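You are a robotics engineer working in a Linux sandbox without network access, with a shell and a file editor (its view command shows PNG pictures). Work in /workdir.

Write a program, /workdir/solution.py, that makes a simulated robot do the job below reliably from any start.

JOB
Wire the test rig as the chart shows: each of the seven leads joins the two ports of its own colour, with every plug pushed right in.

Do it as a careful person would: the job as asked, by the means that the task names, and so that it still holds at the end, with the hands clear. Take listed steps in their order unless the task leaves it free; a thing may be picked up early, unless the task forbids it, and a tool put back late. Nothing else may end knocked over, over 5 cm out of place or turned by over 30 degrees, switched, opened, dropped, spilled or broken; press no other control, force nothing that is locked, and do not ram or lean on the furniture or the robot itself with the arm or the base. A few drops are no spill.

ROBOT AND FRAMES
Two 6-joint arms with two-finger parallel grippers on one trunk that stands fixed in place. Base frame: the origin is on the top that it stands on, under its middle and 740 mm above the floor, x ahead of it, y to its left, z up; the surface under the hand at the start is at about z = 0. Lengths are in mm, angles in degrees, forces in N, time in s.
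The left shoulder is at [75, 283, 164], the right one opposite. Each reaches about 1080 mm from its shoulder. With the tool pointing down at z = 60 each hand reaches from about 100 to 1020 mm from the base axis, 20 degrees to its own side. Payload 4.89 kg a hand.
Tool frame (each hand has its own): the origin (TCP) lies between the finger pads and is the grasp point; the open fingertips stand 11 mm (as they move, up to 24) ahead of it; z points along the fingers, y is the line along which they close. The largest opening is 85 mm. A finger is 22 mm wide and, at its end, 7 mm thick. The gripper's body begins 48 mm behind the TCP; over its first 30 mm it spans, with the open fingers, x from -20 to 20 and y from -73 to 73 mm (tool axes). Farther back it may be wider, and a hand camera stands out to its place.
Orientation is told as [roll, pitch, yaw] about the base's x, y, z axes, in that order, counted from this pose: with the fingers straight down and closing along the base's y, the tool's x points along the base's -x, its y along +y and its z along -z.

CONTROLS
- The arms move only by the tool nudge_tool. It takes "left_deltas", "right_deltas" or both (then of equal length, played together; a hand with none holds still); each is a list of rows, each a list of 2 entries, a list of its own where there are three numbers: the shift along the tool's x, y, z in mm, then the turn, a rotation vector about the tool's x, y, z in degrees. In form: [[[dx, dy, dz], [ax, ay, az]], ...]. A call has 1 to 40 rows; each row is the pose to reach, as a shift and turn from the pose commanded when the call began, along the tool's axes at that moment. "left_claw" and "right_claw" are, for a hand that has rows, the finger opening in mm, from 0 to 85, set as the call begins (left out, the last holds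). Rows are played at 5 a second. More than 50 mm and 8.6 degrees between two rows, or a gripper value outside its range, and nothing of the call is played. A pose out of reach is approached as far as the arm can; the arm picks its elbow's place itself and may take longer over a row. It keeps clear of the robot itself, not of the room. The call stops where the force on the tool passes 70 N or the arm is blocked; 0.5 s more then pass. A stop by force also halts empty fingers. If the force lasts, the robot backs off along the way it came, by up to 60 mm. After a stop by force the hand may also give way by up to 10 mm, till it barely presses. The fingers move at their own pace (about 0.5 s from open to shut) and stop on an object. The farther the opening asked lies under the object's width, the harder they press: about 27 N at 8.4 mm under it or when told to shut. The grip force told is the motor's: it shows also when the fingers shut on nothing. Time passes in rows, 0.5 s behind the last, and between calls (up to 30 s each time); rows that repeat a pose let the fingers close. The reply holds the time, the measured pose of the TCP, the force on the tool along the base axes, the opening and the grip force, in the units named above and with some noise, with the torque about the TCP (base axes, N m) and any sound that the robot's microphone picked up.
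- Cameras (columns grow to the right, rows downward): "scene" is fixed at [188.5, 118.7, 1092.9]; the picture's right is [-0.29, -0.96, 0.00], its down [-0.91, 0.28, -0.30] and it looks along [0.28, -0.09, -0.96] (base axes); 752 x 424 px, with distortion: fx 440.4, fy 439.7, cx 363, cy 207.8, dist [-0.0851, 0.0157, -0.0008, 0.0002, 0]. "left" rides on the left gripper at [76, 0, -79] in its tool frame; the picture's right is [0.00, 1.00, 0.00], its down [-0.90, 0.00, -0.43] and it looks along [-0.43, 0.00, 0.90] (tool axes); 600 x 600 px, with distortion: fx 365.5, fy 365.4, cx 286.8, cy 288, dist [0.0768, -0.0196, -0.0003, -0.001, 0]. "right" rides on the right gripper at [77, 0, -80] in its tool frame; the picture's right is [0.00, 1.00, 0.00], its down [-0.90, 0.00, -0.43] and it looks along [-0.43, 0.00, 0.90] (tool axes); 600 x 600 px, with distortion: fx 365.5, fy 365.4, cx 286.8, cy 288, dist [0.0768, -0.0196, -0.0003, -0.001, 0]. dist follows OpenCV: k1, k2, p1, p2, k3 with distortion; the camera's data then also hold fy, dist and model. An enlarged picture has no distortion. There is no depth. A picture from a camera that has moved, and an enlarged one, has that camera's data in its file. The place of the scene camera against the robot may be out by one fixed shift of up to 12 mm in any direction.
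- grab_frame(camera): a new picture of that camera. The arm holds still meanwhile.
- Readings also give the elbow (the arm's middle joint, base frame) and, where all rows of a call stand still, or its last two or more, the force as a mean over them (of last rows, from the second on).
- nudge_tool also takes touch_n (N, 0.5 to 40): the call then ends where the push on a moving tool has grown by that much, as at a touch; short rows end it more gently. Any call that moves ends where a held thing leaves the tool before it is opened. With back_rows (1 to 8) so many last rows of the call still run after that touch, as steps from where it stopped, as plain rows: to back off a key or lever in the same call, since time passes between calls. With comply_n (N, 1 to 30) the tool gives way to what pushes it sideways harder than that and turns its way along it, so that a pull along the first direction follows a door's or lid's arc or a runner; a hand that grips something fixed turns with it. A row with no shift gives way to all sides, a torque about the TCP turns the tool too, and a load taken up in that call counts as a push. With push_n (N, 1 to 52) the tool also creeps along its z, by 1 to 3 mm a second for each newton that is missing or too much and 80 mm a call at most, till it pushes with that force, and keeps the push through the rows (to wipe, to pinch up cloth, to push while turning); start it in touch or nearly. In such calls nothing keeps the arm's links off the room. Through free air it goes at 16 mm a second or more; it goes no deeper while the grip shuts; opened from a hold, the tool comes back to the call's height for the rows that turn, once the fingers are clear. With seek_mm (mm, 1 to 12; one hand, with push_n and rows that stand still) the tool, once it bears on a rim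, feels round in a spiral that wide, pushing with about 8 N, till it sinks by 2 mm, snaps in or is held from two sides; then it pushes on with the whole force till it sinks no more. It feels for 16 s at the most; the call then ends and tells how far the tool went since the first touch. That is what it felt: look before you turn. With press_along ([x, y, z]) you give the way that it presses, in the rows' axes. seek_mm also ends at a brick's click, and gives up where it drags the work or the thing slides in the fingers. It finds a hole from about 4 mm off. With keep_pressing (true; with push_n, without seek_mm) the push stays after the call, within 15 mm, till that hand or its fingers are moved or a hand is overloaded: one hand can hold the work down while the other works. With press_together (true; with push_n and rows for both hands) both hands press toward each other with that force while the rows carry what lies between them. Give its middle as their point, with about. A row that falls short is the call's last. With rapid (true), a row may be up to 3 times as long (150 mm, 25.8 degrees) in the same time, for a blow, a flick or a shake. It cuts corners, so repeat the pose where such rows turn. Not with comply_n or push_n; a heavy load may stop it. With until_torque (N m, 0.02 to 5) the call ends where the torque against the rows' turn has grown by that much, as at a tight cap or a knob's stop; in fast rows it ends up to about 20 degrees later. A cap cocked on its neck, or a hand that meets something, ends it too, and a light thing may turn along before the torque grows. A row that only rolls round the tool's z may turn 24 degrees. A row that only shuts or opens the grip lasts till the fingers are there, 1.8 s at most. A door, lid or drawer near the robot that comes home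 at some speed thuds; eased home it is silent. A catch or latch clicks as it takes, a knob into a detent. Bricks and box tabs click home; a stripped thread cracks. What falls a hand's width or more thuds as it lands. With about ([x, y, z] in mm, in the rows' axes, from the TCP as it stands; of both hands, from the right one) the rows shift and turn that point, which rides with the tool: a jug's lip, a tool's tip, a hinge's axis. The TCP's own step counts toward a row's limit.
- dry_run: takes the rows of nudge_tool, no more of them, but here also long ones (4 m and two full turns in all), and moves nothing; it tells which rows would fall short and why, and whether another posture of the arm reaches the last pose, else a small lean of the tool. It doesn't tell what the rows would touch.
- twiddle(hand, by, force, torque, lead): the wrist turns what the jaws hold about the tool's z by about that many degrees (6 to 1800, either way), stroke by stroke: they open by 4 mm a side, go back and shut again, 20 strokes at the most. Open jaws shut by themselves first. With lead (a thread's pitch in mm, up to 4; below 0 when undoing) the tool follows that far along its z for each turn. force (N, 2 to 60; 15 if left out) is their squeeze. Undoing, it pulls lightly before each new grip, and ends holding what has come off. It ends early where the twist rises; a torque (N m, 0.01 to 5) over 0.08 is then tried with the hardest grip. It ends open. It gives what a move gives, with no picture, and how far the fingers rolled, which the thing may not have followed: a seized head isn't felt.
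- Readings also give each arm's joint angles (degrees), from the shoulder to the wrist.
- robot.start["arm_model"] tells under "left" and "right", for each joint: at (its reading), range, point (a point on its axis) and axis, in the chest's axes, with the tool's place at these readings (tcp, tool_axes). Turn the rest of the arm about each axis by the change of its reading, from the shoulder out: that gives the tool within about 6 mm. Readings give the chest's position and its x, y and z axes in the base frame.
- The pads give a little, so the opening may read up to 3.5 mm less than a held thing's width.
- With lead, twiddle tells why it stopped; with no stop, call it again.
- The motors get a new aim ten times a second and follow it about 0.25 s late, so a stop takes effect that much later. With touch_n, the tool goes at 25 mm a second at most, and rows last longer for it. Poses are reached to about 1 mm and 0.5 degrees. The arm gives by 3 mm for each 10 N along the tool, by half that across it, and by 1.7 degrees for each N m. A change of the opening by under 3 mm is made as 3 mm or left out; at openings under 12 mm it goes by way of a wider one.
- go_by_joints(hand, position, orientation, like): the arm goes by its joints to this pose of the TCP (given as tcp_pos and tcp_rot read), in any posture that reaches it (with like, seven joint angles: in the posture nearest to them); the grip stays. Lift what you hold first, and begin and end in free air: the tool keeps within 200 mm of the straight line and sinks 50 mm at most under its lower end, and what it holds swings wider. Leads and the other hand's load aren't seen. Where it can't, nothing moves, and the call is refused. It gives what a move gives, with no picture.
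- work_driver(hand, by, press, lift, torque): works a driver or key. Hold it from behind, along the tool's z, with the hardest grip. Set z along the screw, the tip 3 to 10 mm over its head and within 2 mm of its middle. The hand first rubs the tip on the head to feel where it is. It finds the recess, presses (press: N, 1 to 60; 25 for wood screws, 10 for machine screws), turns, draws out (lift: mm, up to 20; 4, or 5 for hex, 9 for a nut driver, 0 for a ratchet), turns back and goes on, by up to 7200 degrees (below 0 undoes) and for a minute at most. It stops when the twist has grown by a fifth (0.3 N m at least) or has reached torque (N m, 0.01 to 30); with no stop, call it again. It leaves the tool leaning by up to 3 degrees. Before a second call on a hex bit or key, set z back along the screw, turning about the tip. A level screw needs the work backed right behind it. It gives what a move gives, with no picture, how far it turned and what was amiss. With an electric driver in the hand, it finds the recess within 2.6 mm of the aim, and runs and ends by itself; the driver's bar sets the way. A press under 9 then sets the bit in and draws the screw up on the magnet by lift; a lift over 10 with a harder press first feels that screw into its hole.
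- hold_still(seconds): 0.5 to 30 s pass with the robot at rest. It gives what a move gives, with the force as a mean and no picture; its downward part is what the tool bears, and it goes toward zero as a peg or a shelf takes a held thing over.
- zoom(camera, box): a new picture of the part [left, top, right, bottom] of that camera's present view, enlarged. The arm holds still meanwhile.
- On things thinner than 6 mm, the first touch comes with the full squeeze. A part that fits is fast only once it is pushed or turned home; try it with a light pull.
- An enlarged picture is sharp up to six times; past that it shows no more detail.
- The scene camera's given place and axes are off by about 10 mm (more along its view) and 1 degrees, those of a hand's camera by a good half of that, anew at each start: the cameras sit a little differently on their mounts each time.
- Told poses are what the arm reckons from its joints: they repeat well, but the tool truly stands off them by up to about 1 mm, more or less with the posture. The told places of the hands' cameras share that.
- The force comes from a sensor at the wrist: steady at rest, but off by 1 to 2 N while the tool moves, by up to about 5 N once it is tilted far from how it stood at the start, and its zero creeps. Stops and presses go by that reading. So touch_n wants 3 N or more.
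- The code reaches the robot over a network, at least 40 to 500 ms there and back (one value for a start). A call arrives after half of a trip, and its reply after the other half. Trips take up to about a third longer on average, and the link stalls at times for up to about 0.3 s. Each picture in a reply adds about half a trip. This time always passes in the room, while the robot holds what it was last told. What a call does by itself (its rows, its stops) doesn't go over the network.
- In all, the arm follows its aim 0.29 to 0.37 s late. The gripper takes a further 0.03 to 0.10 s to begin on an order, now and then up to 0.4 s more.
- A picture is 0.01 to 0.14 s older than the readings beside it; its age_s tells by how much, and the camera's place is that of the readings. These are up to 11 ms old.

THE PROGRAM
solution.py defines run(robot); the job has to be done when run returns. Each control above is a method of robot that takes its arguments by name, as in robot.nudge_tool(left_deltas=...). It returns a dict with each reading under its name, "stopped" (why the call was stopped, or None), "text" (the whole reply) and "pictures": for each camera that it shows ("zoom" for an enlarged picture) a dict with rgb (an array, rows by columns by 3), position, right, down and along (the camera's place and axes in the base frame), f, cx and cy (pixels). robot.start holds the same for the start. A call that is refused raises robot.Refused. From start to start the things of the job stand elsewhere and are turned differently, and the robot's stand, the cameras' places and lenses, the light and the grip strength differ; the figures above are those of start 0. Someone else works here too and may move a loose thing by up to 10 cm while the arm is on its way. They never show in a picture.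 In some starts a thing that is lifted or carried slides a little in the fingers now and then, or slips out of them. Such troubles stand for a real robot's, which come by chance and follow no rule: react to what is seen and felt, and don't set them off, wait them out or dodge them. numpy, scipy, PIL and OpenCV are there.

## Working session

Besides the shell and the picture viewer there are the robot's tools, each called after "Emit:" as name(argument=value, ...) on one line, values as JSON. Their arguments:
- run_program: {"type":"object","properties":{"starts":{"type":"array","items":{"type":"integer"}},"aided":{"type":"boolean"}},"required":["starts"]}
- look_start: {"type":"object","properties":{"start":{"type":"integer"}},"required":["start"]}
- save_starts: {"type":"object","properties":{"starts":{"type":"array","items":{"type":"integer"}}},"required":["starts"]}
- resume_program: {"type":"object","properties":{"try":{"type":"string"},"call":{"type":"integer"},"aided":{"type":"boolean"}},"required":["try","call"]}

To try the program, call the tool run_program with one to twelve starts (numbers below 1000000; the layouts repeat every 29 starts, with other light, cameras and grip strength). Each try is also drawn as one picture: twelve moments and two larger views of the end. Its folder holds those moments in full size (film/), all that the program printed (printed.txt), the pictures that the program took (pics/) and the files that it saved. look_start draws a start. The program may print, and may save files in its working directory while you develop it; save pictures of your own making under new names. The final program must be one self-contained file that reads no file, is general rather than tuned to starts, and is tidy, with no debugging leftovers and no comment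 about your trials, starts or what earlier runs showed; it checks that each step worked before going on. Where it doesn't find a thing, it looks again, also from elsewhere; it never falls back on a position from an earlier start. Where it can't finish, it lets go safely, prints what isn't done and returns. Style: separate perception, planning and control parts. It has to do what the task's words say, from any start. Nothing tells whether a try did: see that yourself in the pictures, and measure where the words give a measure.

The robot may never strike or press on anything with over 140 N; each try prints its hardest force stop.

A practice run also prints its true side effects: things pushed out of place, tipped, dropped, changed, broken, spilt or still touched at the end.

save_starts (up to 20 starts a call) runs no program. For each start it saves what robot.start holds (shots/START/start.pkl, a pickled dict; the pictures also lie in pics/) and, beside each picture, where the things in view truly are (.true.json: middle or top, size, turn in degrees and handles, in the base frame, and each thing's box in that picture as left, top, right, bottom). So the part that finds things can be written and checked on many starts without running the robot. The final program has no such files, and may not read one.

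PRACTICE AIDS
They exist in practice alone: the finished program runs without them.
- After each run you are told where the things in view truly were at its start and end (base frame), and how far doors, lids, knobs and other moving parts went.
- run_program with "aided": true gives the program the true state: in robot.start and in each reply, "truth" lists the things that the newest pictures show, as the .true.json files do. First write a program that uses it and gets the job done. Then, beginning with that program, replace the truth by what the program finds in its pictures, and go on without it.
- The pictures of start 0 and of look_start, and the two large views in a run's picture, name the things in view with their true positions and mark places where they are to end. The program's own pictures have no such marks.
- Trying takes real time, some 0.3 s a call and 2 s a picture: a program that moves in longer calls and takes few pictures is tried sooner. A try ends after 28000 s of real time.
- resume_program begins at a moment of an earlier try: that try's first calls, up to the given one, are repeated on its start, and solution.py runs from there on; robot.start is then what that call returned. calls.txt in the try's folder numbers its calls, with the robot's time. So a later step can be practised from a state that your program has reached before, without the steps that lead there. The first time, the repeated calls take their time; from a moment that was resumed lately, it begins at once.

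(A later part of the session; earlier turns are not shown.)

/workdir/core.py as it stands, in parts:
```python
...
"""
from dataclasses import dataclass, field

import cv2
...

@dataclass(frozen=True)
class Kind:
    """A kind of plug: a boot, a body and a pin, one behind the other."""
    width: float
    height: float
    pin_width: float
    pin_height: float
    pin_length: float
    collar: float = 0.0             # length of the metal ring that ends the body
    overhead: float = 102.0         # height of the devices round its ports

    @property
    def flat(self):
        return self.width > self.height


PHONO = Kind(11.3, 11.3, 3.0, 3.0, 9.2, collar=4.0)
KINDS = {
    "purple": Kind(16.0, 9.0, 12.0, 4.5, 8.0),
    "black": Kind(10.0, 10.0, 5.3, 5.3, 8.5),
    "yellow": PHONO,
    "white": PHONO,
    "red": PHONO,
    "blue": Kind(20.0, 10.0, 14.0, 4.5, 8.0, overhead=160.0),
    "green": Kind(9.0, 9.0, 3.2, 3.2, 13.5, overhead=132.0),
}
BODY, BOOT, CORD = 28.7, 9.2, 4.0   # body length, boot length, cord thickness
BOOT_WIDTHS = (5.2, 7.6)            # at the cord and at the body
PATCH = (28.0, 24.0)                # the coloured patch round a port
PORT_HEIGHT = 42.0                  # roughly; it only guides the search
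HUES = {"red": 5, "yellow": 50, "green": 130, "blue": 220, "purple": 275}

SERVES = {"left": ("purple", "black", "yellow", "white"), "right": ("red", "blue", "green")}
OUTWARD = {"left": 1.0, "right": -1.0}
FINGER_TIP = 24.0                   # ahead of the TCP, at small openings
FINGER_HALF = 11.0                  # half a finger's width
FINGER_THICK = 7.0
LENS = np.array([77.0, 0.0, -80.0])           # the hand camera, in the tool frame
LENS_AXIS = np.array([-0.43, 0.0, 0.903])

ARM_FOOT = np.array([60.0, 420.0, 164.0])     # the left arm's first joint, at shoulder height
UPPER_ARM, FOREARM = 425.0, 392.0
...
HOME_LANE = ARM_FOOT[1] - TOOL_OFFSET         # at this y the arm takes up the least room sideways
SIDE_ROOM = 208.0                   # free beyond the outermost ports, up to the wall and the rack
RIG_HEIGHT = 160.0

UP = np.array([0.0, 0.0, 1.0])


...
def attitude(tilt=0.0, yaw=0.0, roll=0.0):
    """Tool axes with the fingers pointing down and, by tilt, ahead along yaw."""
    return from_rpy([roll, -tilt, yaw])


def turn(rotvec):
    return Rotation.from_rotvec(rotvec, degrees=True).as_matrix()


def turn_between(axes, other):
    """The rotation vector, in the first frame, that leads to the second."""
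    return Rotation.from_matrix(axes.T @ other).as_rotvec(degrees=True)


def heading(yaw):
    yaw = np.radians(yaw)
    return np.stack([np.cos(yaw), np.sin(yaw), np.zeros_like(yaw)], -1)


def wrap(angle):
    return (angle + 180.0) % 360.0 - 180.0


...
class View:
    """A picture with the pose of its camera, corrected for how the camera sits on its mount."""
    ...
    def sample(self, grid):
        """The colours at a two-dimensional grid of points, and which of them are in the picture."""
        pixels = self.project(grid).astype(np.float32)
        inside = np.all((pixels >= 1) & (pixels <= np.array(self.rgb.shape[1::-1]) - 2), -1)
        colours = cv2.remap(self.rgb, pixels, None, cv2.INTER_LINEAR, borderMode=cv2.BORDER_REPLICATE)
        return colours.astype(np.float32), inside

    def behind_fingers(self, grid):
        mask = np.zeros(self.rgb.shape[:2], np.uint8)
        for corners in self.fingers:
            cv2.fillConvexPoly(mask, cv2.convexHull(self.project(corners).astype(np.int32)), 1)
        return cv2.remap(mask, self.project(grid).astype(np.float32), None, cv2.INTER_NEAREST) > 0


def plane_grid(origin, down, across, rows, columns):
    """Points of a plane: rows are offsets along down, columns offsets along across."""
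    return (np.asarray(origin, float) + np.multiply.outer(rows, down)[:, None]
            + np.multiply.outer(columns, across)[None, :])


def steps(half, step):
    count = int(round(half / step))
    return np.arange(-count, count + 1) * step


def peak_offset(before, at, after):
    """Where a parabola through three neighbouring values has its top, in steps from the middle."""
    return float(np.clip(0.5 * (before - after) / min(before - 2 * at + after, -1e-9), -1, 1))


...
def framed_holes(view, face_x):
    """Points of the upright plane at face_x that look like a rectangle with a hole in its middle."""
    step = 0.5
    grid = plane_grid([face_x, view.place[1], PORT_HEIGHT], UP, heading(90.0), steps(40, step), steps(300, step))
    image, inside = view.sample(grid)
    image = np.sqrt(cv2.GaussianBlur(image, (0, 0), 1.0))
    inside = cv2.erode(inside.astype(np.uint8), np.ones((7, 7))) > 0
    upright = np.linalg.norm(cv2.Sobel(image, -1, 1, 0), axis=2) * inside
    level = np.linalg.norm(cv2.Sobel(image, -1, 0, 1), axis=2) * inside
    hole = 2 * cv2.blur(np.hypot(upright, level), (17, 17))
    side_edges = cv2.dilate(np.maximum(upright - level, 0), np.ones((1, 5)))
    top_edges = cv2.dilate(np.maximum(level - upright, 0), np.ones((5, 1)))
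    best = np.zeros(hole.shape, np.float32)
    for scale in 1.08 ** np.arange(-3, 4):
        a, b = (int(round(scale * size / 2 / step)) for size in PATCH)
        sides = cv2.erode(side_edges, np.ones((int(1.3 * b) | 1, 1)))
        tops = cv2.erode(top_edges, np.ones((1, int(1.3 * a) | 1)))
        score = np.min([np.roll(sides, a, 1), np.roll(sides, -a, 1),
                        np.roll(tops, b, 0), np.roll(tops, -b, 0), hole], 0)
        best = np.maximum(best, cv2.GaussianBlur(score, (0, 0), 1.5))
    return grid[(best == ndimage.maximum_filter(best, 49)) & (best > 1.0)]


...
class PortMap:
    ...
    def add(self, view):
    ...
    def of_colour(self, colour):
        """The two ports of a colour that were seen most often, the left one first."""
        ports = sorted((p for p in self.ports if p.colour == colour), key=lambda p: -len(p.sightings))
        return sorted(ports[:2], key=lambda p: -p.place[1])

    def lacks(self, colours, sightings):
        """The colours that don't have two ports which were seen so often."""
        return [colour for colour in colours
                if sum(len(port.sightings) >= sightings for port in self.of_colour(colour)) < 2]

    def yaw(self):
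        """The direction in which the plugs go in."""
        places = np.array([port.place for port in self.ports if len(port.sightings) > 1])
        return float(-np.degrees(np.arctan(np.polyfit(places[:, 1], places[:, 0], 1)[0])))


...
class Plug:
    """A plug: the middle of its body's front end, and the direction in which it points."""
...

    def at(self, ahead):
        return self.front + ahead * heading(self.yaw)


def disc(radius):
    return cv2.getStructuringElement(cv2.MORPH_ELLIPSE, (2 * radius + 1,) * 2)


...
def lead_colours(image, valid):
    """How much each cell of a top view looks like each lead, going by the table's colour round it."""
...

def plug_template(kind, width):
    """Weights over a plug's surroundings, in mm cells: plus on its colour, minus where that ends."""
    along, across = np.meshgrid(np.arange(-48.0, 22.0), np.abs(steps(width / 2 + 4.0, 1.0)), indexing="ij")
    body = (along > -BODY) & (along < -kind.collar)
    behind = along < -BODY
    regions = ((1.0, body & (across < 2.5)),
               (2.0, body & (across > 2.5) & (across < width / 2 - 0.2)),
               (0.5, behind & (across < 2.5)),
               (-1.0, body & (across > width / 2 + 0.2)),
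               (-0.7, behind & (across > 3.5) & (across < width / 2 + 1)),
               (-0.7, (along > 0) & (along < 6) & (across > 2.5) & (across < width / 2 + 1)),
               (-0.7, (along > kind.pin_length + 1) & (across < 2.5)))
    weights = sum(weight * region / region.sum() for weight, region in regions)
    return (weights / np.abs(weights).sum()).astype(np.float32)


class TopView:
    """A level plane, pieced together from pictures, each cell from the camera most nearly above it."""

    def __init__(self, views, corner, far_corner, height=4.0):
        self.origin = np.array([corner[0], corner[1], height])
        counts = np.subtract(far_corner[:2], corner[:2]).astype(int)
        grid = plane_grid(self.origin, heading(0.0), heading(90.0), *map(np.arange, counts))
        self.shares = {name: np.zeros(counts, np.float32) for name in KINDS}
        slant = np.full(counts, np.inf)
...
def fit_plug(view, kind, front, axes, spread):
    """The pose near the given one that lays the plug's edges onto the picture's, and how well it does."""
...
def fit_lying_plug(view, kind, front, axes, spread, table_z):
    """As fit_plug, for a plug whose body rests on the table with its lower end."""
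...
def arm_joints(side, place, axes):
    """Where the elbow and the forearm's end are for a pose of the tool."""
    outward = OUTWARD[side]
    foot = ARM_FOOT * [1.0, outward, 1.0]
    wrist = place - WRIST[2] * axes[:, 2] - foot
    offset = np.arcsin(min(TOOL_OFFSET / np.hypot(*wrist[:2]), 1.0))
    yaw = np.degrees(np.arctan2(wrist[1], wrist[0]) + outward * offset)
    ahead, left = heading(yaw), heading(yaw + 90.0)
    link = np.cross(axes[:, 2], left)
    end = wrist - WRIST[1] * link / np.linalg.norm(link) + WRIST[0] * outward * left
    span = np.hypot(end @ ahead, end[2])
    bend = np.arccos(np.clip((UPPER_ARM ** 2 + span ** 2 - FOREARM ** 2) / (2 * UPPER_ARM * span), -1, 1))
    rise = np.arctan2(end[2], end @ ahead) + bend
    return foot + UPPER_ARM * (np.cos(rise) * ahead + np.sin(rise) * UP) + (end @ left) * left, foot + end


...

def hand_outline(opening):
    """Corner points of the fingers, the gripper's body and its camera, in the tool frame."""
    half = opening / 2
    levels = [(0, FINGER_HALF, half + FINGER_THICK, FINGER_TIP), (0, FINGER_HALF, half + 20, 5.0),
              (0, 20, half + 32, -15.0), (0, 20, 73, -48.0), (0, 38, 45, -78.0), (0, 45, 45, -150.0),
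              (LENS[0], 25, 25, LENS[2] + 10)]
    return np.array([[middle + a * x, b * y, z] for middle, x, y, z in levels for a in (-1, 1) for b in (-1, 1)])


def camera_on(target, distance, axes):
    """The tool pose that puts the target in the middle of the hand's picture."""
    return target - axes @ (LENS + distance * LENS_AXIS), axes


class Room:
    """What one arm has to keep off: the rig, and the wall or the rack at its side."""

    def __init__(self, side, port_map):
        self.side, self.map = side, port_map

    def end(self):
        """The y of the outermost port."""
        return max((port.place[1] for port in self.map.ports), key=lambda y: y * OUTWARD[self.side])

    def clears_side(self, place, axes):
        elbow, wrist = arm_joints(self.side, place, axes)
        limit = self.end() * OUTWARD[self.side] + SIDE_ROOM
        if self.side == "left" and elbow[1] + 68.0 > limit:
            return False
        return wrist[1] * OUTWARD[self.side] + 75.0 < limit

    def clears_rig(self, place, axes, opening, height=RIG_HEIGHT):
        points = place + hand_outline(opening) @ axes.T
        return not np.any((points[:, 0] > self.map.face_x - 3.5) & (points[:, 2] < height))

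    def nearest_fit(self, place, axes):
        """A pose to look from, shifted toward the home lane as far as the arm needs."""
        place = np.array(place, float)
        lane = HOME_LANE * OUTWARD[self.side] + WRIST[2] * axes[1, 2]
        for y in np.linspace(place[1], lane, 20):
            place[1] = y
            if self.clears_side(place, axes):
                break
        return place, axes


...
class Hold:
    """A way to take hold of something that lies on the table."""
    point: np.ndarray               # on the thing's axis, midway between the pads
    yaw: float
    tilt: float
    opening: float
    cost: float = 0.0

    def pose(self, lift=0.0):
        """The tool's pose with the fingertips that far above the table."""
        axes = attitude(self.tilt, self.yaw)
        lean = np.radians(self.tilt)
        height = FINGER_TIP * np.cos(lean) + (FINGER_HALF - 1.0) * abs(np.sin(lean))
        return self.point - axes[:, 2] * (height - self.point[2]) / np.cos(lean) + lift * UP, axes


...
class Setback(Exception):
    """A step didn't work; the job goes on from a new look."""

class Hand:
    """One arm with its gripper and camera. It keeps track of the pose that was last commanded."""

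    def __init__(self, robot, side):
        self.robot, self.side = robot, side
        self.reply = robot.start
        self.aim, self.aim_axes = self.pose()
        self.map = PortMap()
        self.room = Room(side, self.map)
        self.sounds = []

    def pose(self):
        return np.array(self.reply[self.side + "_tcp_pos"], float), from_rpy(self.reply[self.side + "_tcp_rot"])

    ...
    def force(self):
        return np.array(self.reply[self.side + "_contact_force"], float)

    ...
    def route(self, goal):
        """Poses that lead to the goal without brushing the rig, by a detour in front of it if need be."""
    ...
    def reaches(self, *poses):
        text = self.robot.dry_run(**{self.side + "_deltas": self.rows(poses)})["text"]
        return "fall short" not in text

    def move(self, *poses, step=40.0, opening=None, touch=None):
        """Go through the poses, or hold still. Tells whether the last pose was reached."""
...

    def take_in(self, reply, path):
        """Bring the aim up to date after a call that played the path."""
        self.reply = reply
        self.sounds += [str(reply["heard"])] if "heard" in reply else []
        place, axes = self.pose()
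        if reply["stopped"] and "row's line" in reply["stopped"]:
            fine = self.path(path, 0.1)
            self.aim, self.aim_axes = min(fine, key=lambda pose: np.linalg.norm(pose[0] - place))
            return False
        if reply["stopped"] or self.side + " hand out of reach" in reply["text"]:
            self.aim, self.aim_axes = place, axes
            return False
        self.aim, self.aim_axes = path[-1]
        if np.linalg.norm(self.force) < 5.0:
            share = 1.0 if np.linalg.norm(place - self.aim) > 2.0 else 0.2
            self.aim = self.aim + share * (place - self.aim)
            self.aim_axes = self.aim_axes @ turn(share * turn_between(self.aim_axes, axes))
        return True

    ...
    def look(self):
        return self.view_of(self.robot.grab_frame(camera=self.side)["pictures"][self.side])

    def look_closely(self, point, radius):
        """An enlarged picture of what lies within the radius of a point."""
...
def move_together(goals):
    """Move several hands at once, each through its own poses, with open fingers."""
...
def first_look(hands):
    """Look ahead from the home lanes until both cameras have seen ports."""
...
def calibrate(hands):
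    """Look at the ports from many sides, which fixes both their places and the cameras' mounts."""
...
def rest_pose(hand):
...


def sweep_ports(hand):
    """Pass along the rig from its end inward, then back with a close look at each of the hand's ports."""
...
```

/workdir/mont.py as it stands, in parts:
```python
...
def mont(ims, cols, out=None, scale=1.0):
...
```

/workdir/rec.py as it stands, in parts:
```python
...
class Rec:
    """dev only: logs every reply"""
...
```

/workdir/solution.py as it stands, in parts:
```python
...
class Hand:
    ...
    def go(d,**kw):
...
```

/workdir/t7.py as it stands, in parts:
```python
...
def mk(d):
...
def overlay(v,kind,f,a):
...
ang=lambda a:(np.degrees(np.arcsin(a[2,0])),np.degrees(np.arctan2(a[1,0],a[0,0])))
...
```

Emit:
resume_program(try="012_start18", call=99)

```text
start 18: the program ran to its end; ended at 138 s after 19 calls; force stops 0; side effects: none; picture: runs/018_start18/film.png
truly, at the start (base frame, mm): purple rig lead middle [243.0, 521.0, 2.0]; purple rig plug middle [363.0, 508.0, 5.0], turned -112.0 degrees; purple rig plug middle [339.0, 447.0, 5.0], turned -112.0 degrees; black rig lead middle [241.0, 308.0, 3.0]; black rig plug middle [355.0, 351.0, 5.0], turned -85.0 degrees; black rig plug middle [361.0, 286.0, 5.0], turned -85.0 degrees; yellow rig lead middle [244.0, 216.0, 3.0]; yellow rig plug middle [360.0, 253.0, 6.0], turned -88.0 degrees; yellow rig plug middle [362.0, 187.0, 6.0], turned -88.0 degrees; white rig lead middle [260.0, 111.0, 3.0]; white rig plug middle [380.0, 136.0, 6.0], turned -94.0 degrees; white rig plug middle [375.0, 70.0, 6.0], turned -94.0 degrees; red rig lead middle [240.0, 28.0, 3.0]; red rig plug middle [362.0, 23.0, 6.0], turned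 -108.0 degrees; red rig plug middle [342.0, -40.0, 6.0], turned -108.0 degrees; blue rig lead middle [258.0, -110.0, 3.0]
truly, at the end (base frame, mm): purple rig lead middle [243.0, 521.0, 2.0]; purple rig plug middle [363.0, 508.0, 5.0], turned -112.0 degrees; purple rig plug middle [339.0, 447.0, 5.0], turned -112.0 degrees; black rig lead middle [241.0, 308.0, 3.0]; black rig plug middle [355.0, 351.0, 5.0], turned -85.0 degrees; black rig plug middle [361.0, 286.0, 5.0], turned -85.0 degrees; yellow rig lead middle [244.0, 216.0, 3.0]; yellow rig plug middle [360.0, 253.0, 6.0], turned -88.0 degrees; yellow rig plug middle [362.0, 187.0, 6.0], turned -88.0 degrees; white rig lead middle [260.0, 111.0, 3.0]; white rig plug middle [380.0, 136.0, 6.0], turned -94.0 degrees; white rig plug middle [375.0, 70.0, 6.0], turned -94.0 degrees; red rig lead middle [240.0, 28.0, 3.0]; red rig plug middle [362.0, 23.0, 6.0], turned -108.0 degrees; red rig plug middle [342.0, -40.0, 6.0], turned -108.0 degrees; blue rig lead middle [258.0, -110.0, 3.0]
[14.5 -0.2  0.3] [-10.8   0.6   1.7] [-70.  20. -10.] [] 9.3
[14.3 -0.2  0.1] [-1.8  0.6 -0.8] [ -70. -120.  -20.] [] 9.3
[14.3 -0.2  0. ] [-1.   0.3  0.2] [ -50. -150.  -30.] [] 26.2
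[-7.5 -0.2 -0.6] [-0.4  0.2  0.4] [  0. -40. -10.] [] 6.1
[-6.4 -0.5 -1.3] [-5.  -0.2  0.6] [-10. -10. -10.] [] 6.4
[-4.2 -0.3 -1.6] [-7.3 -0.6  0.5] [-60.  10. -30.] [] 6.7
[-4.1 -0.4 -1.6] [-13.5   1.    2. ] [ 0. 90. 10.] [] 6.7
[-3.3 -0.5 -1.6] [-19.9   0.2   1.8] [-40. 180. -10.] [] 6.7
[-2.9 -0.4 -2.1] [-25.1  -0.7   3. ] [-50. 330. -10.] [] 6.7
[-1.2 -0.7 -2.3] [-26.4   0.7   3. ] [ 40. 490.  30.] [] 7.0
[-0.2 -0.5 -2.3] [-31.3   0.2   4.3] [ 10. 510.  20.] [] 7.0
[ 0.2 -0.5 -2.3] [-39.1  -1.5   6.4] [-30. 660. -20.] [] 7.0
[ 0.4 -0.5 -2.3] [-45.7  -3.1   7.8] [-80. 760. -10.] [] 7.0
[-0.3 -0.7 -2.2] [-10.5   2.2   0. ] [ 70. 190.  40.] [] 7.0
[-0.3 -0.7 -1.9] [-0.8  0.4 -0.2] [ -60. -120.  -20.] [] 25.9
```

```bash
cd /workdir && python3 mont.py v/a.png 3 0.85 $(ls runs/018_start18/pics/*zoom*.png | tail -3)
```

```text
(no output)
```

View /workdir/v/a.png

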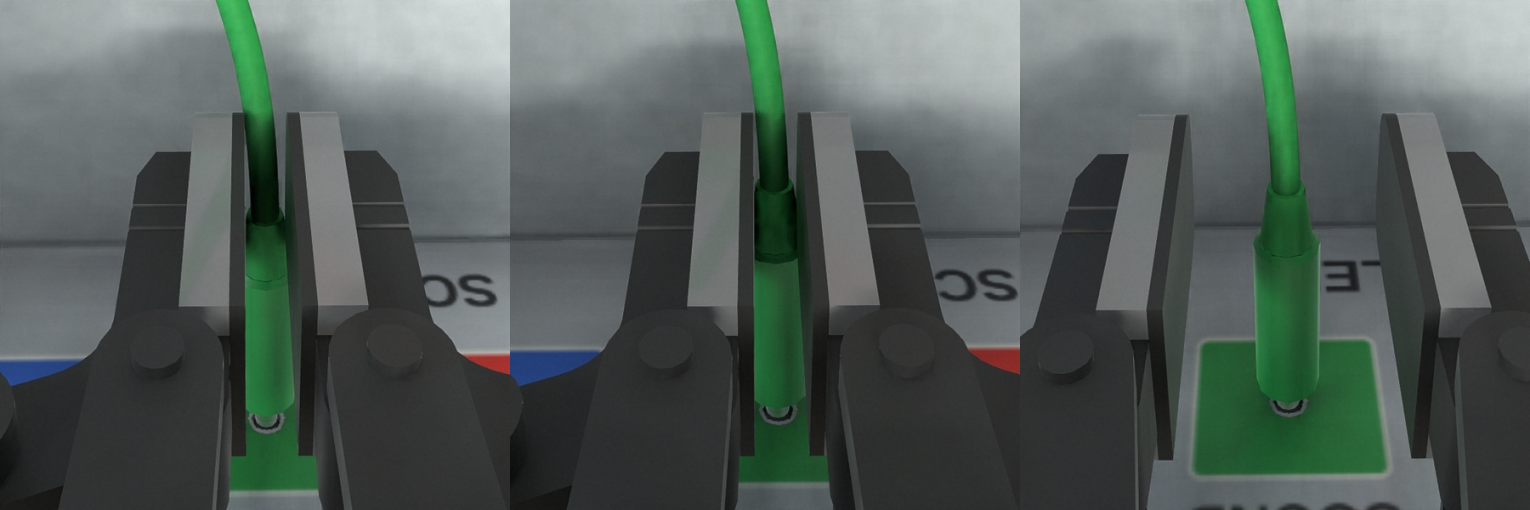

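```bash
cd /workdir && cat > t10.py <<'E'
import sys,pickle,json,glob
from core import *
from t7 import mk,ang,overlay
from mont import mont
np.set_printoptions(precision=1,suppress=True,linewidth=200)
def at_port(v,k,port,gap):
    # the pin lies in the hole: search gap, pitch, yaw about the mouth
    best=None
    for g in gap:
      f,a,q=fit_plug(v,k,port-[g,0,0],np.eye(3),(1.5,1,0.3,4,3))
      if best is None or q>best[2]: best=(f,a,q)
    return best
ims=[]
for run in ('012_start18','012_start0'):
    for i,n in enumerate(pickle.load(open(f'runs/{run}/notes.pkl','rb'))[:13]):
        c=n['plug'][0]; k=KINDS[c]; out=[]
        if 'miss' not in n and i>3: continue
        for name in ('miss','in'):
            if name in n:
                v=mk(n[name][0]); f,a,q=at_port(v,k,n['port_place'] if 'port_place' in n else None,(0,3,6)) if 0 else (None,)*3
                cal=pickle.load(open(f'runs/{run}/cal.pkl','rb'))[n['side']][1]; P=n[name][1][0]
                port=min((p[1] for p in cal),key=lambda p:abs(p[1]-P[1]))
                f,a,q=at_port(v,k,port,(0,3,6)); out.append('%s %s %s q%.2f'%(name,f-port,np.array(ang(a)),q))
                if 'miss' in n: ims.append(overlay(v,k,f,a)[100:560,170:430])
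        print(run[4:],i,c,*out)
cal=pickle.load(open('runs/012_start18/cal.pkl','rb'))['right']; port=min((p[1] for p in cal[1]),key=lambda p:abs(p[1]+43))
for fn in sorted(glob.glob('runs/016_start18/pics/*zoom.png'))[-5:]+sorted(glob.glob('runs/018_start18/pics/*zoom.png'))[-3:]:
    j=json.load(open(fn[:-3]+'json')); j['rgb']=cv2.imread(fn)[...,::-1].copy(); v=View(j,cal[0]); f,a,q=at_port(v,KINDS['green'],port,(0,3,6,9)); print(fn[5:8],f-port,np.array(ang(a)),'%.2f'%q)
mont(ims[:12],6,'v/a.png')
E
python3 t10.py
```

```text
start18 0 green miss [-4.5  0.   0.4] [1.4 0.5] q0.56 in [ 0.4  0.3 -0.3] [-1.7 -1. ] q0.57
start18 1 white in [ 0.5 -0.1  0.3] [0.5 0.9] q0.60
start18 2 white in [0.9 0.2 0.1] [0.7 0.8] q0.58
start18 3 blue in [ 1.1 -0.3 -0.6] [-0.8 -0.1] q0.53
start18 10 purple miss [-1.8  0.2  1.2] [5.6 0.8] q0.46 in [ 0.5 -0.1 -1.3] [-5.2  0.6] q0.49
start0 0 purple in [ 0.9 -0.8 -0.9] [-2.  -0.7] q0.45
start0 1 black in [-0.7 -1.1 -0.5] [-1.4 -1.5] q0.52
start0 2 black miss [-1.4 -1.1  0.2] [ 1.4 -1.5] q0.54 in [ 1.  -0.9 -1.1] [-3.9 -2.7] q0.57
start0 3 white in [0.6 0.4 0.1] [0.6 0.7] q0.55
start0 6 purple miss [-3.   0.4  0.3] [1.3 0.4] q0.27 in [-5.   0.5 -1.1] [-4.9  1.5] q0.25
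start0 8 green miss [-3.5  0.  -0.1] [ 0.1 -0.2] q0.60 in [-4.1  0.1  0.2] [0.4 1. ] q0.58
start0 11 red miss [-3.4  0.2 -0.1] [0.2 0.5] q0.62 in [ 1.   0.5 -0.4] [-2.  -1.2] q0.62
start0 12 yellow miss [-4.9  0.1  0.5] [1.7 0.3] q0.61 in [-1.6 -0.5 -0.7] [-3.1 -1.1] q0.60
016 [-5.6  0.2  0.2] [0.  0.8] 0.51
016 [-9.5  0.4 -0.6] [-2.7 -1. ] 0.41
016 [-9.3  0.9 -1. ] [-3.3  0. ] 0.46
016 [-6.2 -0.4  0.4] [1.1 0.7] 0.52
016 [-6.2 -0.2  0.2] [0.6 1. ] 0.40
018 [-8.5  1.  -1.1] [-4.4  1.6] 0.42
018 [-4.2  0.6  1.5] [6.4 1.7] 0.46
018 [-4.9 -0.2  0.2] [0.5 0.4] 0.49
```

View /workdir/v/a.png

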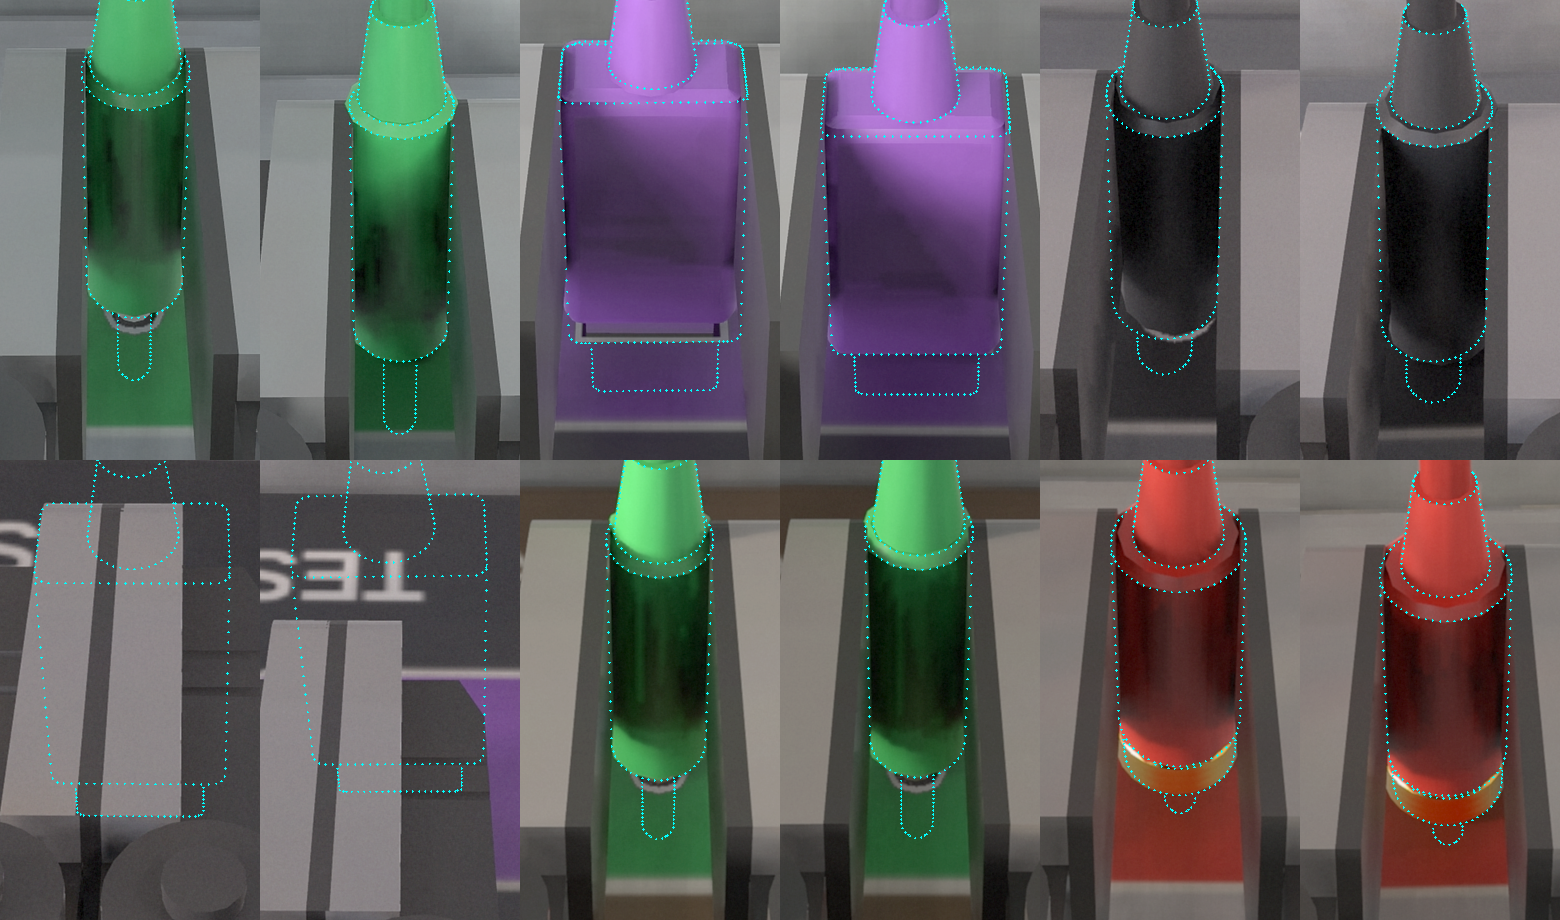

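```bash
cd /workdir && cat > exp5.py <<'E'
def run(robot):
    np.set_printoptions(precision=1,suppress=True,linewidth=200)
    s=robot.start; side=min(('left','right'),key=lambda k:s[k+'_tcp_pos'][2])
    h=Hand(robot,side); p0,A=h.pose()
    mouth=np.array([460.6,-43.5,42.1])
    def show(t):
        p,a=h.pose()
        print(t,p-p0,A@turn_between(A,a),h.force,np.array(h.reply[side+'_moment'])*1000+np.cross(p-mouth,h.force),h.sounds)
    show('0')
    h.move((h.aim+[19.5,0,0],h.aim_axes),step=2); show('push')
    b,B=h.aim.copy(),h.aim_axes.copy()
    for rv,d in [((0,0,0),(0,0,0)),((0,-1,0),(0,0,0)),((0,-2,0),(0,0,0)),((0,0,0),(0,0,0)),((0,1,0),(0,0,0)),((0,2,0),(0,0,0)),((0,0,0),(0,0,0)),((0,0,1.5),(0,0,0)),((0,0,-1.5),(0,0,0)),((0,0,0),(0,0,1)),((0,0,0),(0,0,-1)),((0,0,0),(0,1,0)),((0,0,0),(0,-1,0))]:
        R=turn(rv); m=mouth+[4,0,0]
        h.move(*[(m+R@(b-m)+d,R@B)]*2); show(str(rv)+str(d))
        if h.sounds: break
E
cat core.py exp5.py > solution.py
```

```text
(no output)
```

Emit:
resume_program(try="012_start18", call=99)

```text
start 18: the program ran to its end; ended at 134 s after 14 calls; force stops 0; side effects: tr green lead a is still touched; picture: runs/019_start18/film.png
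truly, at the start (base frame, mm): purple rig lead middle [243.0, 521.0, 2.0]; purple rig plug middle [363.0, 508.0, 5.0], turned -112.0 degrees; purple rig plug middle [339.0, 447.0, 5.0], turned -112.0 degrees; black rig lead middle [241.0, 308.0, 3.0]; black rig plug middle [355.0, 351.0, 5.0], turned -85.0 degrees; black rig plug middle [361.0, 286.0, 5.0], turned -85.0 degrees; yellow rig lead middle [244.0, 216.0, 3.0]; yellow rig plug middle [360.0, 253.0, 6.0], turned -88.0 degrees; yellow rig plug middle [362.0, 187.0, 6.0], turned -88.0 degrees; white rig lead middle [260.0, 111.0, 3.0]; white rig plug middle [380.0, 136.0, 6.0], turned -94.0 degrees; white rig plug middle [375.0, 70.0, 6.0], turned -94.0 degrees; red rig lead middle [240.0, 28.0, 3.0]; red rig plug middle [362.0, 23.0, 6.0], turned -108.0 degrees; red rig plug middle [342.0, -40.0, 6.0], turned -108.0 degrees; blue rig lead middle [258.0, -110.0, 3.0]
truly, at the end (base frame, mm): purple rig lead middle [243.0, 521.0, 2.0]; purple rig plug middle [363.0, 508.0, 5.0], turned -112.0 degrees; purple rig plug middle [339.0, 447.0, 5.0], turned -112.0 degrees; black rig lead middle [241.0, 308.0, 3.0]; black rig plug middle [355.0, 351.0, 5.0], turned -85.0 degrees; black rig plug middle [361.0, 286.0, 5.0], turned -85.0 degrees; yellow rig lead middle [244.0, 216.0, 3.0]; yellow rig plug middle [360.0, 253.0, 6.0], turned -88.0 degrees; yellow rig plug middle [362.0, 187.0, 6.0], turned -88.0 degrees; white rig lead middle [260.0, 111.0, 3.0]; white rig plug middle [380.0, 136.0, 6.0], turned -94.0 degrees; white rig plug middle [375.0, 70.0, 6.0], turned -94.0 degrees; red rig lead middle [240.0, 28.0, 3.0]; red rig plug middle [362.0, 23.0, 6.0], turned -108.0 degrees; red rig plug middle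 [342.0, -40.0, 6.0], turned -108.0 degrees; blue rig lead middle [258.0, -110.0, 3.0]
0 [0. 0. 0.] [0. 0. 0.] [-0.6  0.9  0.1] [-139.8  -88.8  -59.3] []
push [15.4 -0.3  0.3] [-0.   0.7  0.1] [-15.4   1.3   2.4] [ -49.2 -165.3  -28.5] []
(0, 0, 0)(0, 0, 0) [15.4 -0.3  0.3] [-0.   0.7  0.1] [-15.2   1.4   2.4] [ -51.5 -140.8  -21.3] []
(0, -1, 0)(0, 0, 0) [15.   0.  -0.5] [ 0.1 -0.3 -0.1] [-14.4   1.8   1.3] [-118.4 -192.2  -49. ] []
(0, -2, 0)(0, 0, 0) [14.8 -0.1 -1. ] [ 0.3 -1.1  0.1] [-14.1   1.4   1.2] [-139.3  -91.3  -79.2] []
(0, 0, 0)(0, 0, 0) [15.7 -0.1  0.1] [0.1 0.8 0.1] [-15.7   1.5   2.1] [ -42.9 -118.   -10.6] []
(0, 1, 0)(0, 0, 0) [16.1 -0.2  0.5] [0.2 1.5 0. ] [-14.1   2.    2.7] [-115.  -142.5  -45.4] []
(0, 2, 0)(0, 0, 0) [16.6 -0.3  1. ] [0.2 2.6 0.1] [-13.5   1.6   1.2] [-166.9 -237.9  -54.9] []
(0, 0, 0)(0, 0, 0) [15.8 -0.1 -0.3] [0.2 0.8 0.2] [-14.3   1.9   1.7] [ -81.1 -102.7  -31.8] []
(0, 0, 1.5)(0, 0, 0) [15.8 -0.6 -0.5] [0.3 0.5 1.3] [-13.9   1.8   2.4] [-189.7  -21.7 -126. ] []
(0, 0, -1.5)(0, 0, 0) [16.   0.5 -0.5] [ 0.2  0.4 -1.3] [-13.3   2.4   2.4] [-39.9 -19.2   2.6] []
(0, 0, 0)(0, 0, 1) [16.1 -0.1  0. ] [ 0.2  0.9 -0.3] [-12.6   1.5  -1.3] [-113.1  -33.2  -40.3] []
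(0, 0, 0)(0, 0, -1) [16.  -0.2 -0.1] [ 0.3  0.7 -0.1] [-13.5   2.3   2.6] [-100.4    6.6  -33.9] []
(0, 0, 0)(0, 1, 0) [16.1  0.1 -0.2] [ 0.1  0.7 -0.3] [-12.4  -0.2   0.9] [-85.4   4.6 -30.7] []
(0, 0, 0)(0, -1, 0) [16.2 -0.5 -0.2] [ 0.4  0.8 -0. ] [-13.1   4.4   0.7] [-86.1  23.7 -15.4] []
```

```bash
cd /workdir && python3 - <<'E'
from core import *
np.set_printoptions(precision=0,suppress=True,linewidth=200)
T={15:[360,380,390,380,360,320,230],10:[330,360,360,360,330,290,200],5:[310,330,340,330,310,270],0:[280,310,310,310,280,240],-10:[240,260,260,250,230]}
for t,xs in T.items():
    out=[]
    for y,x in zip((540,480,420,360,300,240,180),xs):
        e,w=arm_joints('left',np.array([x,y,26.]),attitude(t)); f=ARM_FOOT
        wr=np.array([x,y,26.])-242*attitude(t)[:,2]-f
        d=w-f; 
        yaw=np.arctan2(wr[1],wr[0])+np.arcsin(134/np.hypot(*wr[:2])); ah=np.array([np.cos(yaw),np.sin(yaw),0])
        out.append((np.hypot(d@ah,d[2]),d@ah,np.hypot(*wr[:2])))
    print(t,np.array(out).T)
E
grep -n "fall short" -m3 -r runs/*/printed.txt | cut -c1-400 | head
```

```text
15 [[154. 151. 153. 149. 150. 152. 148.]
 [131. 130. 134. 131. 133. 134. 129.]
 [266. 264. 267. 264. 266. 267. 263.]]
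10 [[151. 156. 149. 155. 147. 150. 150.]
 [120. 129. 122. 130. 122. 125. 123.]
 [258. 265. 258. 265. 258. 260. 259.]]
5 [[156. 153. 155. 152. 154. 156.]
 [121. 118. 122. 119. 121. 124.]
 [258. 256. 259. 256. 258. 261.]]
0 [[153. 158. 152. 158. 153. 156.]
 [112. 119. 111. 119. 112. 116.]
 [251. 257. 250. 257. 251. 255.]]
-10 [[158. 158. 154. 154. 158.]
 [114. 111. 103. 100. 105.]
 [252. 249. 242. 240. 244.]]
runs/008_start0/printed.txt:42:0.19536828994750977 {'stopped': None, 'text': "left hand would fall short: row 1, 2 (row 1: the arm would meet the robot's body; short by 4.0 mm and 0.0 degrees; another posture of the arm reaches the last pose)", 'left hand would fall short': "row 1, 2 (row 1: the arm would meet the robot's body; short by 4.0 mm and 0.0 degrees; another posture of the arm reaches th
runs/009_start0/printed.txt:29:300 15 left hand would fall short: row 14, 15, 16, 17, 18, 19, 20, 21, 22, 23, 24, 25, 26, 27, 28, 29, 30 (row 14: the arm would meet the other arm; short by 11.0 mm and 0.0 degrees; no clear posture reaches the last pose from here)
runs/009_start0/printed.txt:30:300 0 left hand would fall short: row 14, 15, 16, 17, 18, 19, 20, 21, 22, 23, 24, 25, 26, 27, 28, 29, 30 (row 14: the arm would meet the other arm; short by 10.0 mm and 0.0 degrees; no clear posture reaches the last pose from here)
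runs/009_start0/printed.txt:32:400 15 left hand would fall short: row 24, 25, 26, 27, 28, 29, 30 (row 24: the arm would meet the other arm; short by 5.0 mm and 0.0 degrees; no clear posture reaches the last pose from here)
```

```bash
cd /workdir && mkdir -p old && cp src/*.py old/ && python3 - <<'E'
p='src/10_base.py'; s=open(p).read()
s=s.replace("from dataclasses import dataclass, field\n","from dataclasses import dataclass, field, replace\n")
s=s.replace("Kind(9.0, 9.0, 3.2, 3.2, 13.5, overhead=132.0)","Kind(9.0, 9.0, 3.2, 3.2, 13.5, overhead=160.0)")
s=s.replace("PORT_HEIGHT = 42.0                  # roughly; it only guides the search","PORT_HEIGHT = 42.0                  # above the table")
s=s.replace("SIDE_ROOM = 208.0 ","LEAST_SPAN = 163.0                  # from the shoulder to the forearm's end, with the elbow fully bent\nSIDE_ROOM = 208.0 ")
s=s.replace("UP = np.array([0.0, 0.0, 1.0])\n","""LOW, SLIDE, HIGH = 10.0, 17.0, 58.0           # lifts that clear lying cords, lying plugs, and seated plugs

AHEAD, LEFT, UP = np.eye(3)
""")
open(p,'w').write(s)

p='src/20_view.py'; s=open(p).read()
a=s.index('\n    def yaw(self):'); s=s[:a]+'''
    def table_z(self):
        return float(np.median([port.place[2] for port in self.ports])) - PORT_HEIGHT


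'''
s=s.replace("heading(90.0)","LEFT")
open(p,'w').write(s)

p='src/30_table.py'; s=open(p).read()
a=s.index('class TopView:')
s=s[:a]+'''@dataclass
class Layer:
    """Values over a level plane, in cells of a millimetre."""
    origin: np.ndarray
    cells: np.ndarray

    def read(self, points):
        """The values at a two-dimensional grid of points."""
        cells = (points[..., 1::-1] - self.origin[1::-1]).astype(np.float32)
        return cv2.remap(self.cells, cells, None, cv2.INTER_LINEAR)

    def blurred(self, sigma):
        return Layer(self.origin, cv2.GaussianBlur(self.cells, (0, 0), sigma))

    def total(self, points, yaw, along, across):
        """For each of the points, the sum over the cells at these offsets from it."""
        offsets = plane_grid(np.zeros(3), heading(yaw), heading(yaw + 90.0), along, across).reshape(1, -1, 3)
        return self.read(np.reshape(points, (-1, 1, 3)) + offsets).sum(1)


@dataclass
class Surroundings:
    """Where there may be something near a plug."""
    lying: Layer
    hanging: Layer
    foreign: Layer                  # at any height, and not of the plug's own lead


class Table:
    """The leads in front of the rig, as seen in pictures from above."""

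    BITS = {name: 1 << index for index, name in enumerate(KINDS)}
    ANY_LEAD, SEEN, BARE, BESIDE = 127, 128, 256, 512

    def __init__(self, views, corner, far_corner):
        self.origin = np.array([*corner, 4.0])
        counts = np.subtract(far_corner, corner).astype(int)
        grid = plane_grid(self.origin, AHEAD, LEFT, *map(np.arange, counts))
        sums, weights = np.zeros((2, len(KINDS), *counts), np.float32)
        self.marks = []             # for each picture, its camera's place and the bits of each cell
        for view in views:
            image, inside = view.sample(grid)
            valid = inside & ~view.behind_fingers(grid)
            if not valid.any():
                continue
            part = ndimage.find_objects(valid.astype(np.uint8))[0]
            shares = lead_colours(image[part], valid[part])
            bare = 1.0 - np.minimum(sum(shares.values()), 1.0)
            weight = valid[part] * np.exp(-np.sum((grid[part] - view.place)[..., :2] ** 2, 2) / 130.0 ** 2)
            bits = np.zeros(counts, np.uint16)
            for index, name in enumerate(KINDS):
                sums[index][part] += weight * (shares[name] - bare)
                weights[index][part] += weight * np.maximum(shares[name] + bare, 0.1)
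                bits[part] |= cv2.dilate((shares[name] > 0.35).astype(np.uint16), disc(1)) * self.BITS[name]
            bits = np.where(bits, bits, self.BARE) | self.SEEN | self.BESIDE
            self.marks.append((view.place, (bits * valid).astype(np.uint16)))
        # Plus one for the colour, minus one for the bare table, zero where something may cover it.
        self.evidence = {name: Layer(self.origin, cells) for name, cells in zip(KINDS, sums / (weights + 1e-6))}

    def match(self, colour, middle, yaws, reach):
        """The plug that fits best with its body near a point."""
        kind = KINDS[colour]
        template = plug_template(kind)
        along = np.arange(-48.0 - reach, 22.0 + reach) + BODY / 2
        across = steps(template.shape[1] // 2 + reach, 1.0)
        fits = np.array([cv2.matchTemplate(
            self.evidence[colour].read(plane_grid(middle, heading(yaw), heading(yaw + 90.0), along, across)),
            template, cv2.TM_CCORR) for yaw in yaws])
        i, j, k = np.add(np.unravel_index(fits[1:-1, 1:-1, 1:-1].argmax(), np.subtract(fits.shape, 2)), 1)
        yaw = yaws[i] + (yaws[1] - yaws[0]) * peak_offset(*fits[i - 1:i + 2, j, k])
        front = (middle + (j - reach + BODY / 2 + peak_offset(*fits[i, j - 1:j + 2, k])) * heading(yaw)
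                 + (k - reach + peak_offset(*fits[i, j, k - 1:k + 2])) * heading(yaw + 90.0))
        return Plug(colour, np.array([*front[:2], kind.height / 2]), float(wrap(yaw)), float(fits[i, j, k]))

    def plugs(self, colour):
        """What may be loose plugs of a colour, the clearest first."""
        thick = cv2.GaussianBlur(np.maximum(self.evidence[colour].cells, 0.0), (0, 0), 4.0)
        rows, columns = np.nonzero((thick == ndimage.maximum_filter(thick, 17)) & (thick > 0.36))
        found = []
        for i in np.argsort(-thick[rows, columns])[:12]:
            rough = self.match(colour, self.origin + [rows[i], columns[i], 0.0], steps(190, 10.0), 11)
            found.append(self.match(colour, rough.middle, rough.yaw + steps(10, 2.0), 4))
        plugs = []
        for plug in sorted(found, key=lambda plug: -plug.score):
            if plug.score > 0.35 and all(np.linalg.norm(plug.middle - other.middle) > 10 for other in plugs):
                plugs.append(plug)
        return plugs

    def trace_cord(self, plug, length, step=4.0):
        """Points along the cord behind a plug, each with the direction that leads to the plug."""
        evidence = self.evidence[plug.colour].blurred(1.0)
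        point, yaw, trace = plug.at(-BODY - BOOT), plug.yaw, []
        bends = steps(30, 3.0)
        for _ in range(int(length / step)):
            rays = point - heading(yaw + bends)[:, None] * np.arange(2.0, 15.0, 2.0)[None, :, None]
            fits = evidence.read(rays).mean(1)
            best = np.argmax(fits - 0.2 * (bends / 30) ** 2)
            if fits[best] < -0.3:
                break
            yaw += bends[best]
            point = point - step * heading(yaw)
            trace.append((np.array([*point[:2], CORD / 2]), yaw))
        return trace

    def marks_round(self, plug):
        """The pictures' marks, with the plug's outline struck out of BESIDE."""
        kind = plug.kind
        corners = np.array([plug.at(along) + side * (kind.width / 2 + 2.5) * heading(plug.yaw + 90.0) + up * UP
                            for along in (-BODY - BOOT, kind.pin_length + 2.0) for side in (-1, 1)
                            for up in (-0.4 * kind.height, 0.5 * kind.height)])
        for place, bits in self.marks:
            on_plane = place + (corners - place) * (self.origin[2] - place[2]) / (corners[:, 2:] - place[2])
            outline = cv2.convexHull(np.rint(on_plane - self.origin)[:, 1::-1].astype(np.int32))
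            yield place, bits & cv2.fillConvexPoly(np.full(bits.shape, 1023, np.uint16), outline, 1023 - self.BESIDE)

    def surroundings(self, plug, radius=170):
        """Carve out, height by height, all the room through which some picture shows the bare table."""
        marks = list(self.marks_round(plug))
        origin, size = plug.middle - radius, (2 * radius, 2 * radius)
        lying, hanging, foreign = np.zeros((3, *size), bool)
        for height in np.arange(2.0, PORT_HEIGHT + 5.0, 2.0):
            once, twice = np.zeros((2, *size), np.uint16)
            for place, bits in marks:
                scale = (place[2] - self.origin[2]) / (place[2] - height)
                x, y, _ = place + (origin - place) * scale - self.origin
                bits = cv2.warpAffine(bits, np.array([[scale, 0, y], [0, scale, x]]), size,
                                      flags=cv2.INTER_NEAREST | cv2.WARP_INVERSE_MAP)
                twice |= once & bits
                once |= bits
            leads = np.where(twice & self.SEEN, twice, once) & self.ANY_LEAD
            leads[(once & self.BARE > 0) | (once & self.BESIDE == 0)] = 0
            unseen = once & self.SEEN == 0
            (lying if height < SLIDE - 2.0 else hanging)[unseen | (leads > 0)] = True
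            foreign |= unseen | (leads | self.BITS[plug.colour] != self.BITS[plug.colour])
        return Surroundings(*(Layer(origin, cells.astype(np.float32)) for cells in (lying, hanging, foreign)))


'''
s=s.replace('''    def at(self, ahead):''','''    @property
    def middle(self):
        return self.at(-BODY / 2)

    def at(self, ahead):''')
s=s.replace("def plug_template(kind, width):","def plug_template(kind):").replace('''where that ends."""
    along''','''where that ends."""
    width = kind.width
    along''')
open(p,'w').write(s)

p='src/35_fit.py'; s=open(p).read()
s=s.rstrip()+'''


def fit_plug_in_port(view, port):
    """As fit_plug, for a plug that is all or part of the way into a port."""
    kind = KINDS[port.colour]
    body = replace(kind, pin_length=1.0)
    fits = []
    for share, droop in ((0.0, 0.0), (0.3, 0.0), (0.6, 2.0), (0.85, 6.0)):
        axes = turn([0.0, -droop, 0.0])
        front = port.place - share * kind.pin_length * axes[:, 0]
        fits.append(fit_plug(view, body, front, axes, (1.2, 0.5, 0.1 + share / 2, 0.3 + 4 * share, 1.0 + 3 * share)))
    return max(fits, key=lambda fit: fit[2])


'''
open(p,'w').write(s)

p='src/40_room.py'; s=open(p).read()
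s=s.replace('''"""Where the elbow and the forearm's end are for a pose of the tool."""''','''"""Where the elbow and the forearm's end are for a pose of the tool, and how far the arm is stretched."""''')
s=s.replace('''    return foot + UPPER_ARM * (np.cos(rise) * ahead + np.sin(rise) * UP) + (end @ left) * left, foot + end
''','''    elbow = UPPER_ARM * (np.cos(rise) * ahead + np.sin(rise) * UP) + (end @ left) * left
    return foot + elbow, foot + end, span
''')
a=s.index('def hand_outline'); b=s.index('def camera_on')
s=s[:a]+'''def hand_sections(opening):
    """The hand from the wrist to the fingertips: the tool's z, with the half widths along x and y there."""
    half = opening / 2
    return np.array([(-150.0, 45, 45), (-78.0, 38, 45), (-48.0, 20, 73), (-15.0, 20, half + 32),
                     (5.0, FINGER_HALF, half + 20), (FINGER_TIP, FINGER_HALF, half + FINGER_THICK)])


def hand_outline(opening):
    """Corner points of the fingers, the gripper's body and its camera, in the tool frame."""
    boxes = [(0.0, *section) for section in hand_sections(opening)] + [(LENS[0], LENS[2] + 10, 25, 25)]
    return np.array([[middle + a * x, b * y, z] for middle, z, x, y in boxes for a in (-1, 1) for b in (-1, 1)])


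'''+s[b:]
s=s.replace('''"""What one arm has to keep off: the rig, and the wall or the rack at its side."""

    def __init__(self, side, port_map):
        self.side, self.map = side, port_map
''','''"""What one arm has to keep off: the rig, the plugs in it, and the wall or the rack at its side."""

    def __init__(self, side, port_map, filled):
        self.side, self.map, self.filled = side, port_map, filled
''')
s=s.replace("elbow, wrist = arm_joints","elbow, wrist, _ = arm_joints")
s=s.replace('''    def nearest_fit(''','''    def clears_plugs(self, place, axes, opening):
        sections = hand_sections(opening).T
        for port in self.filled:
            if abs(port.place[1] - place[1]) < 90.0:
                half = KINDS[port.colour].width / 2
                points = port.place + [(-back, side * min(half, 41.0 - back), up) for back in (8, 18, 28, 38)
                                       for side in (-1, 0, 1) for up in (-4, 4)]
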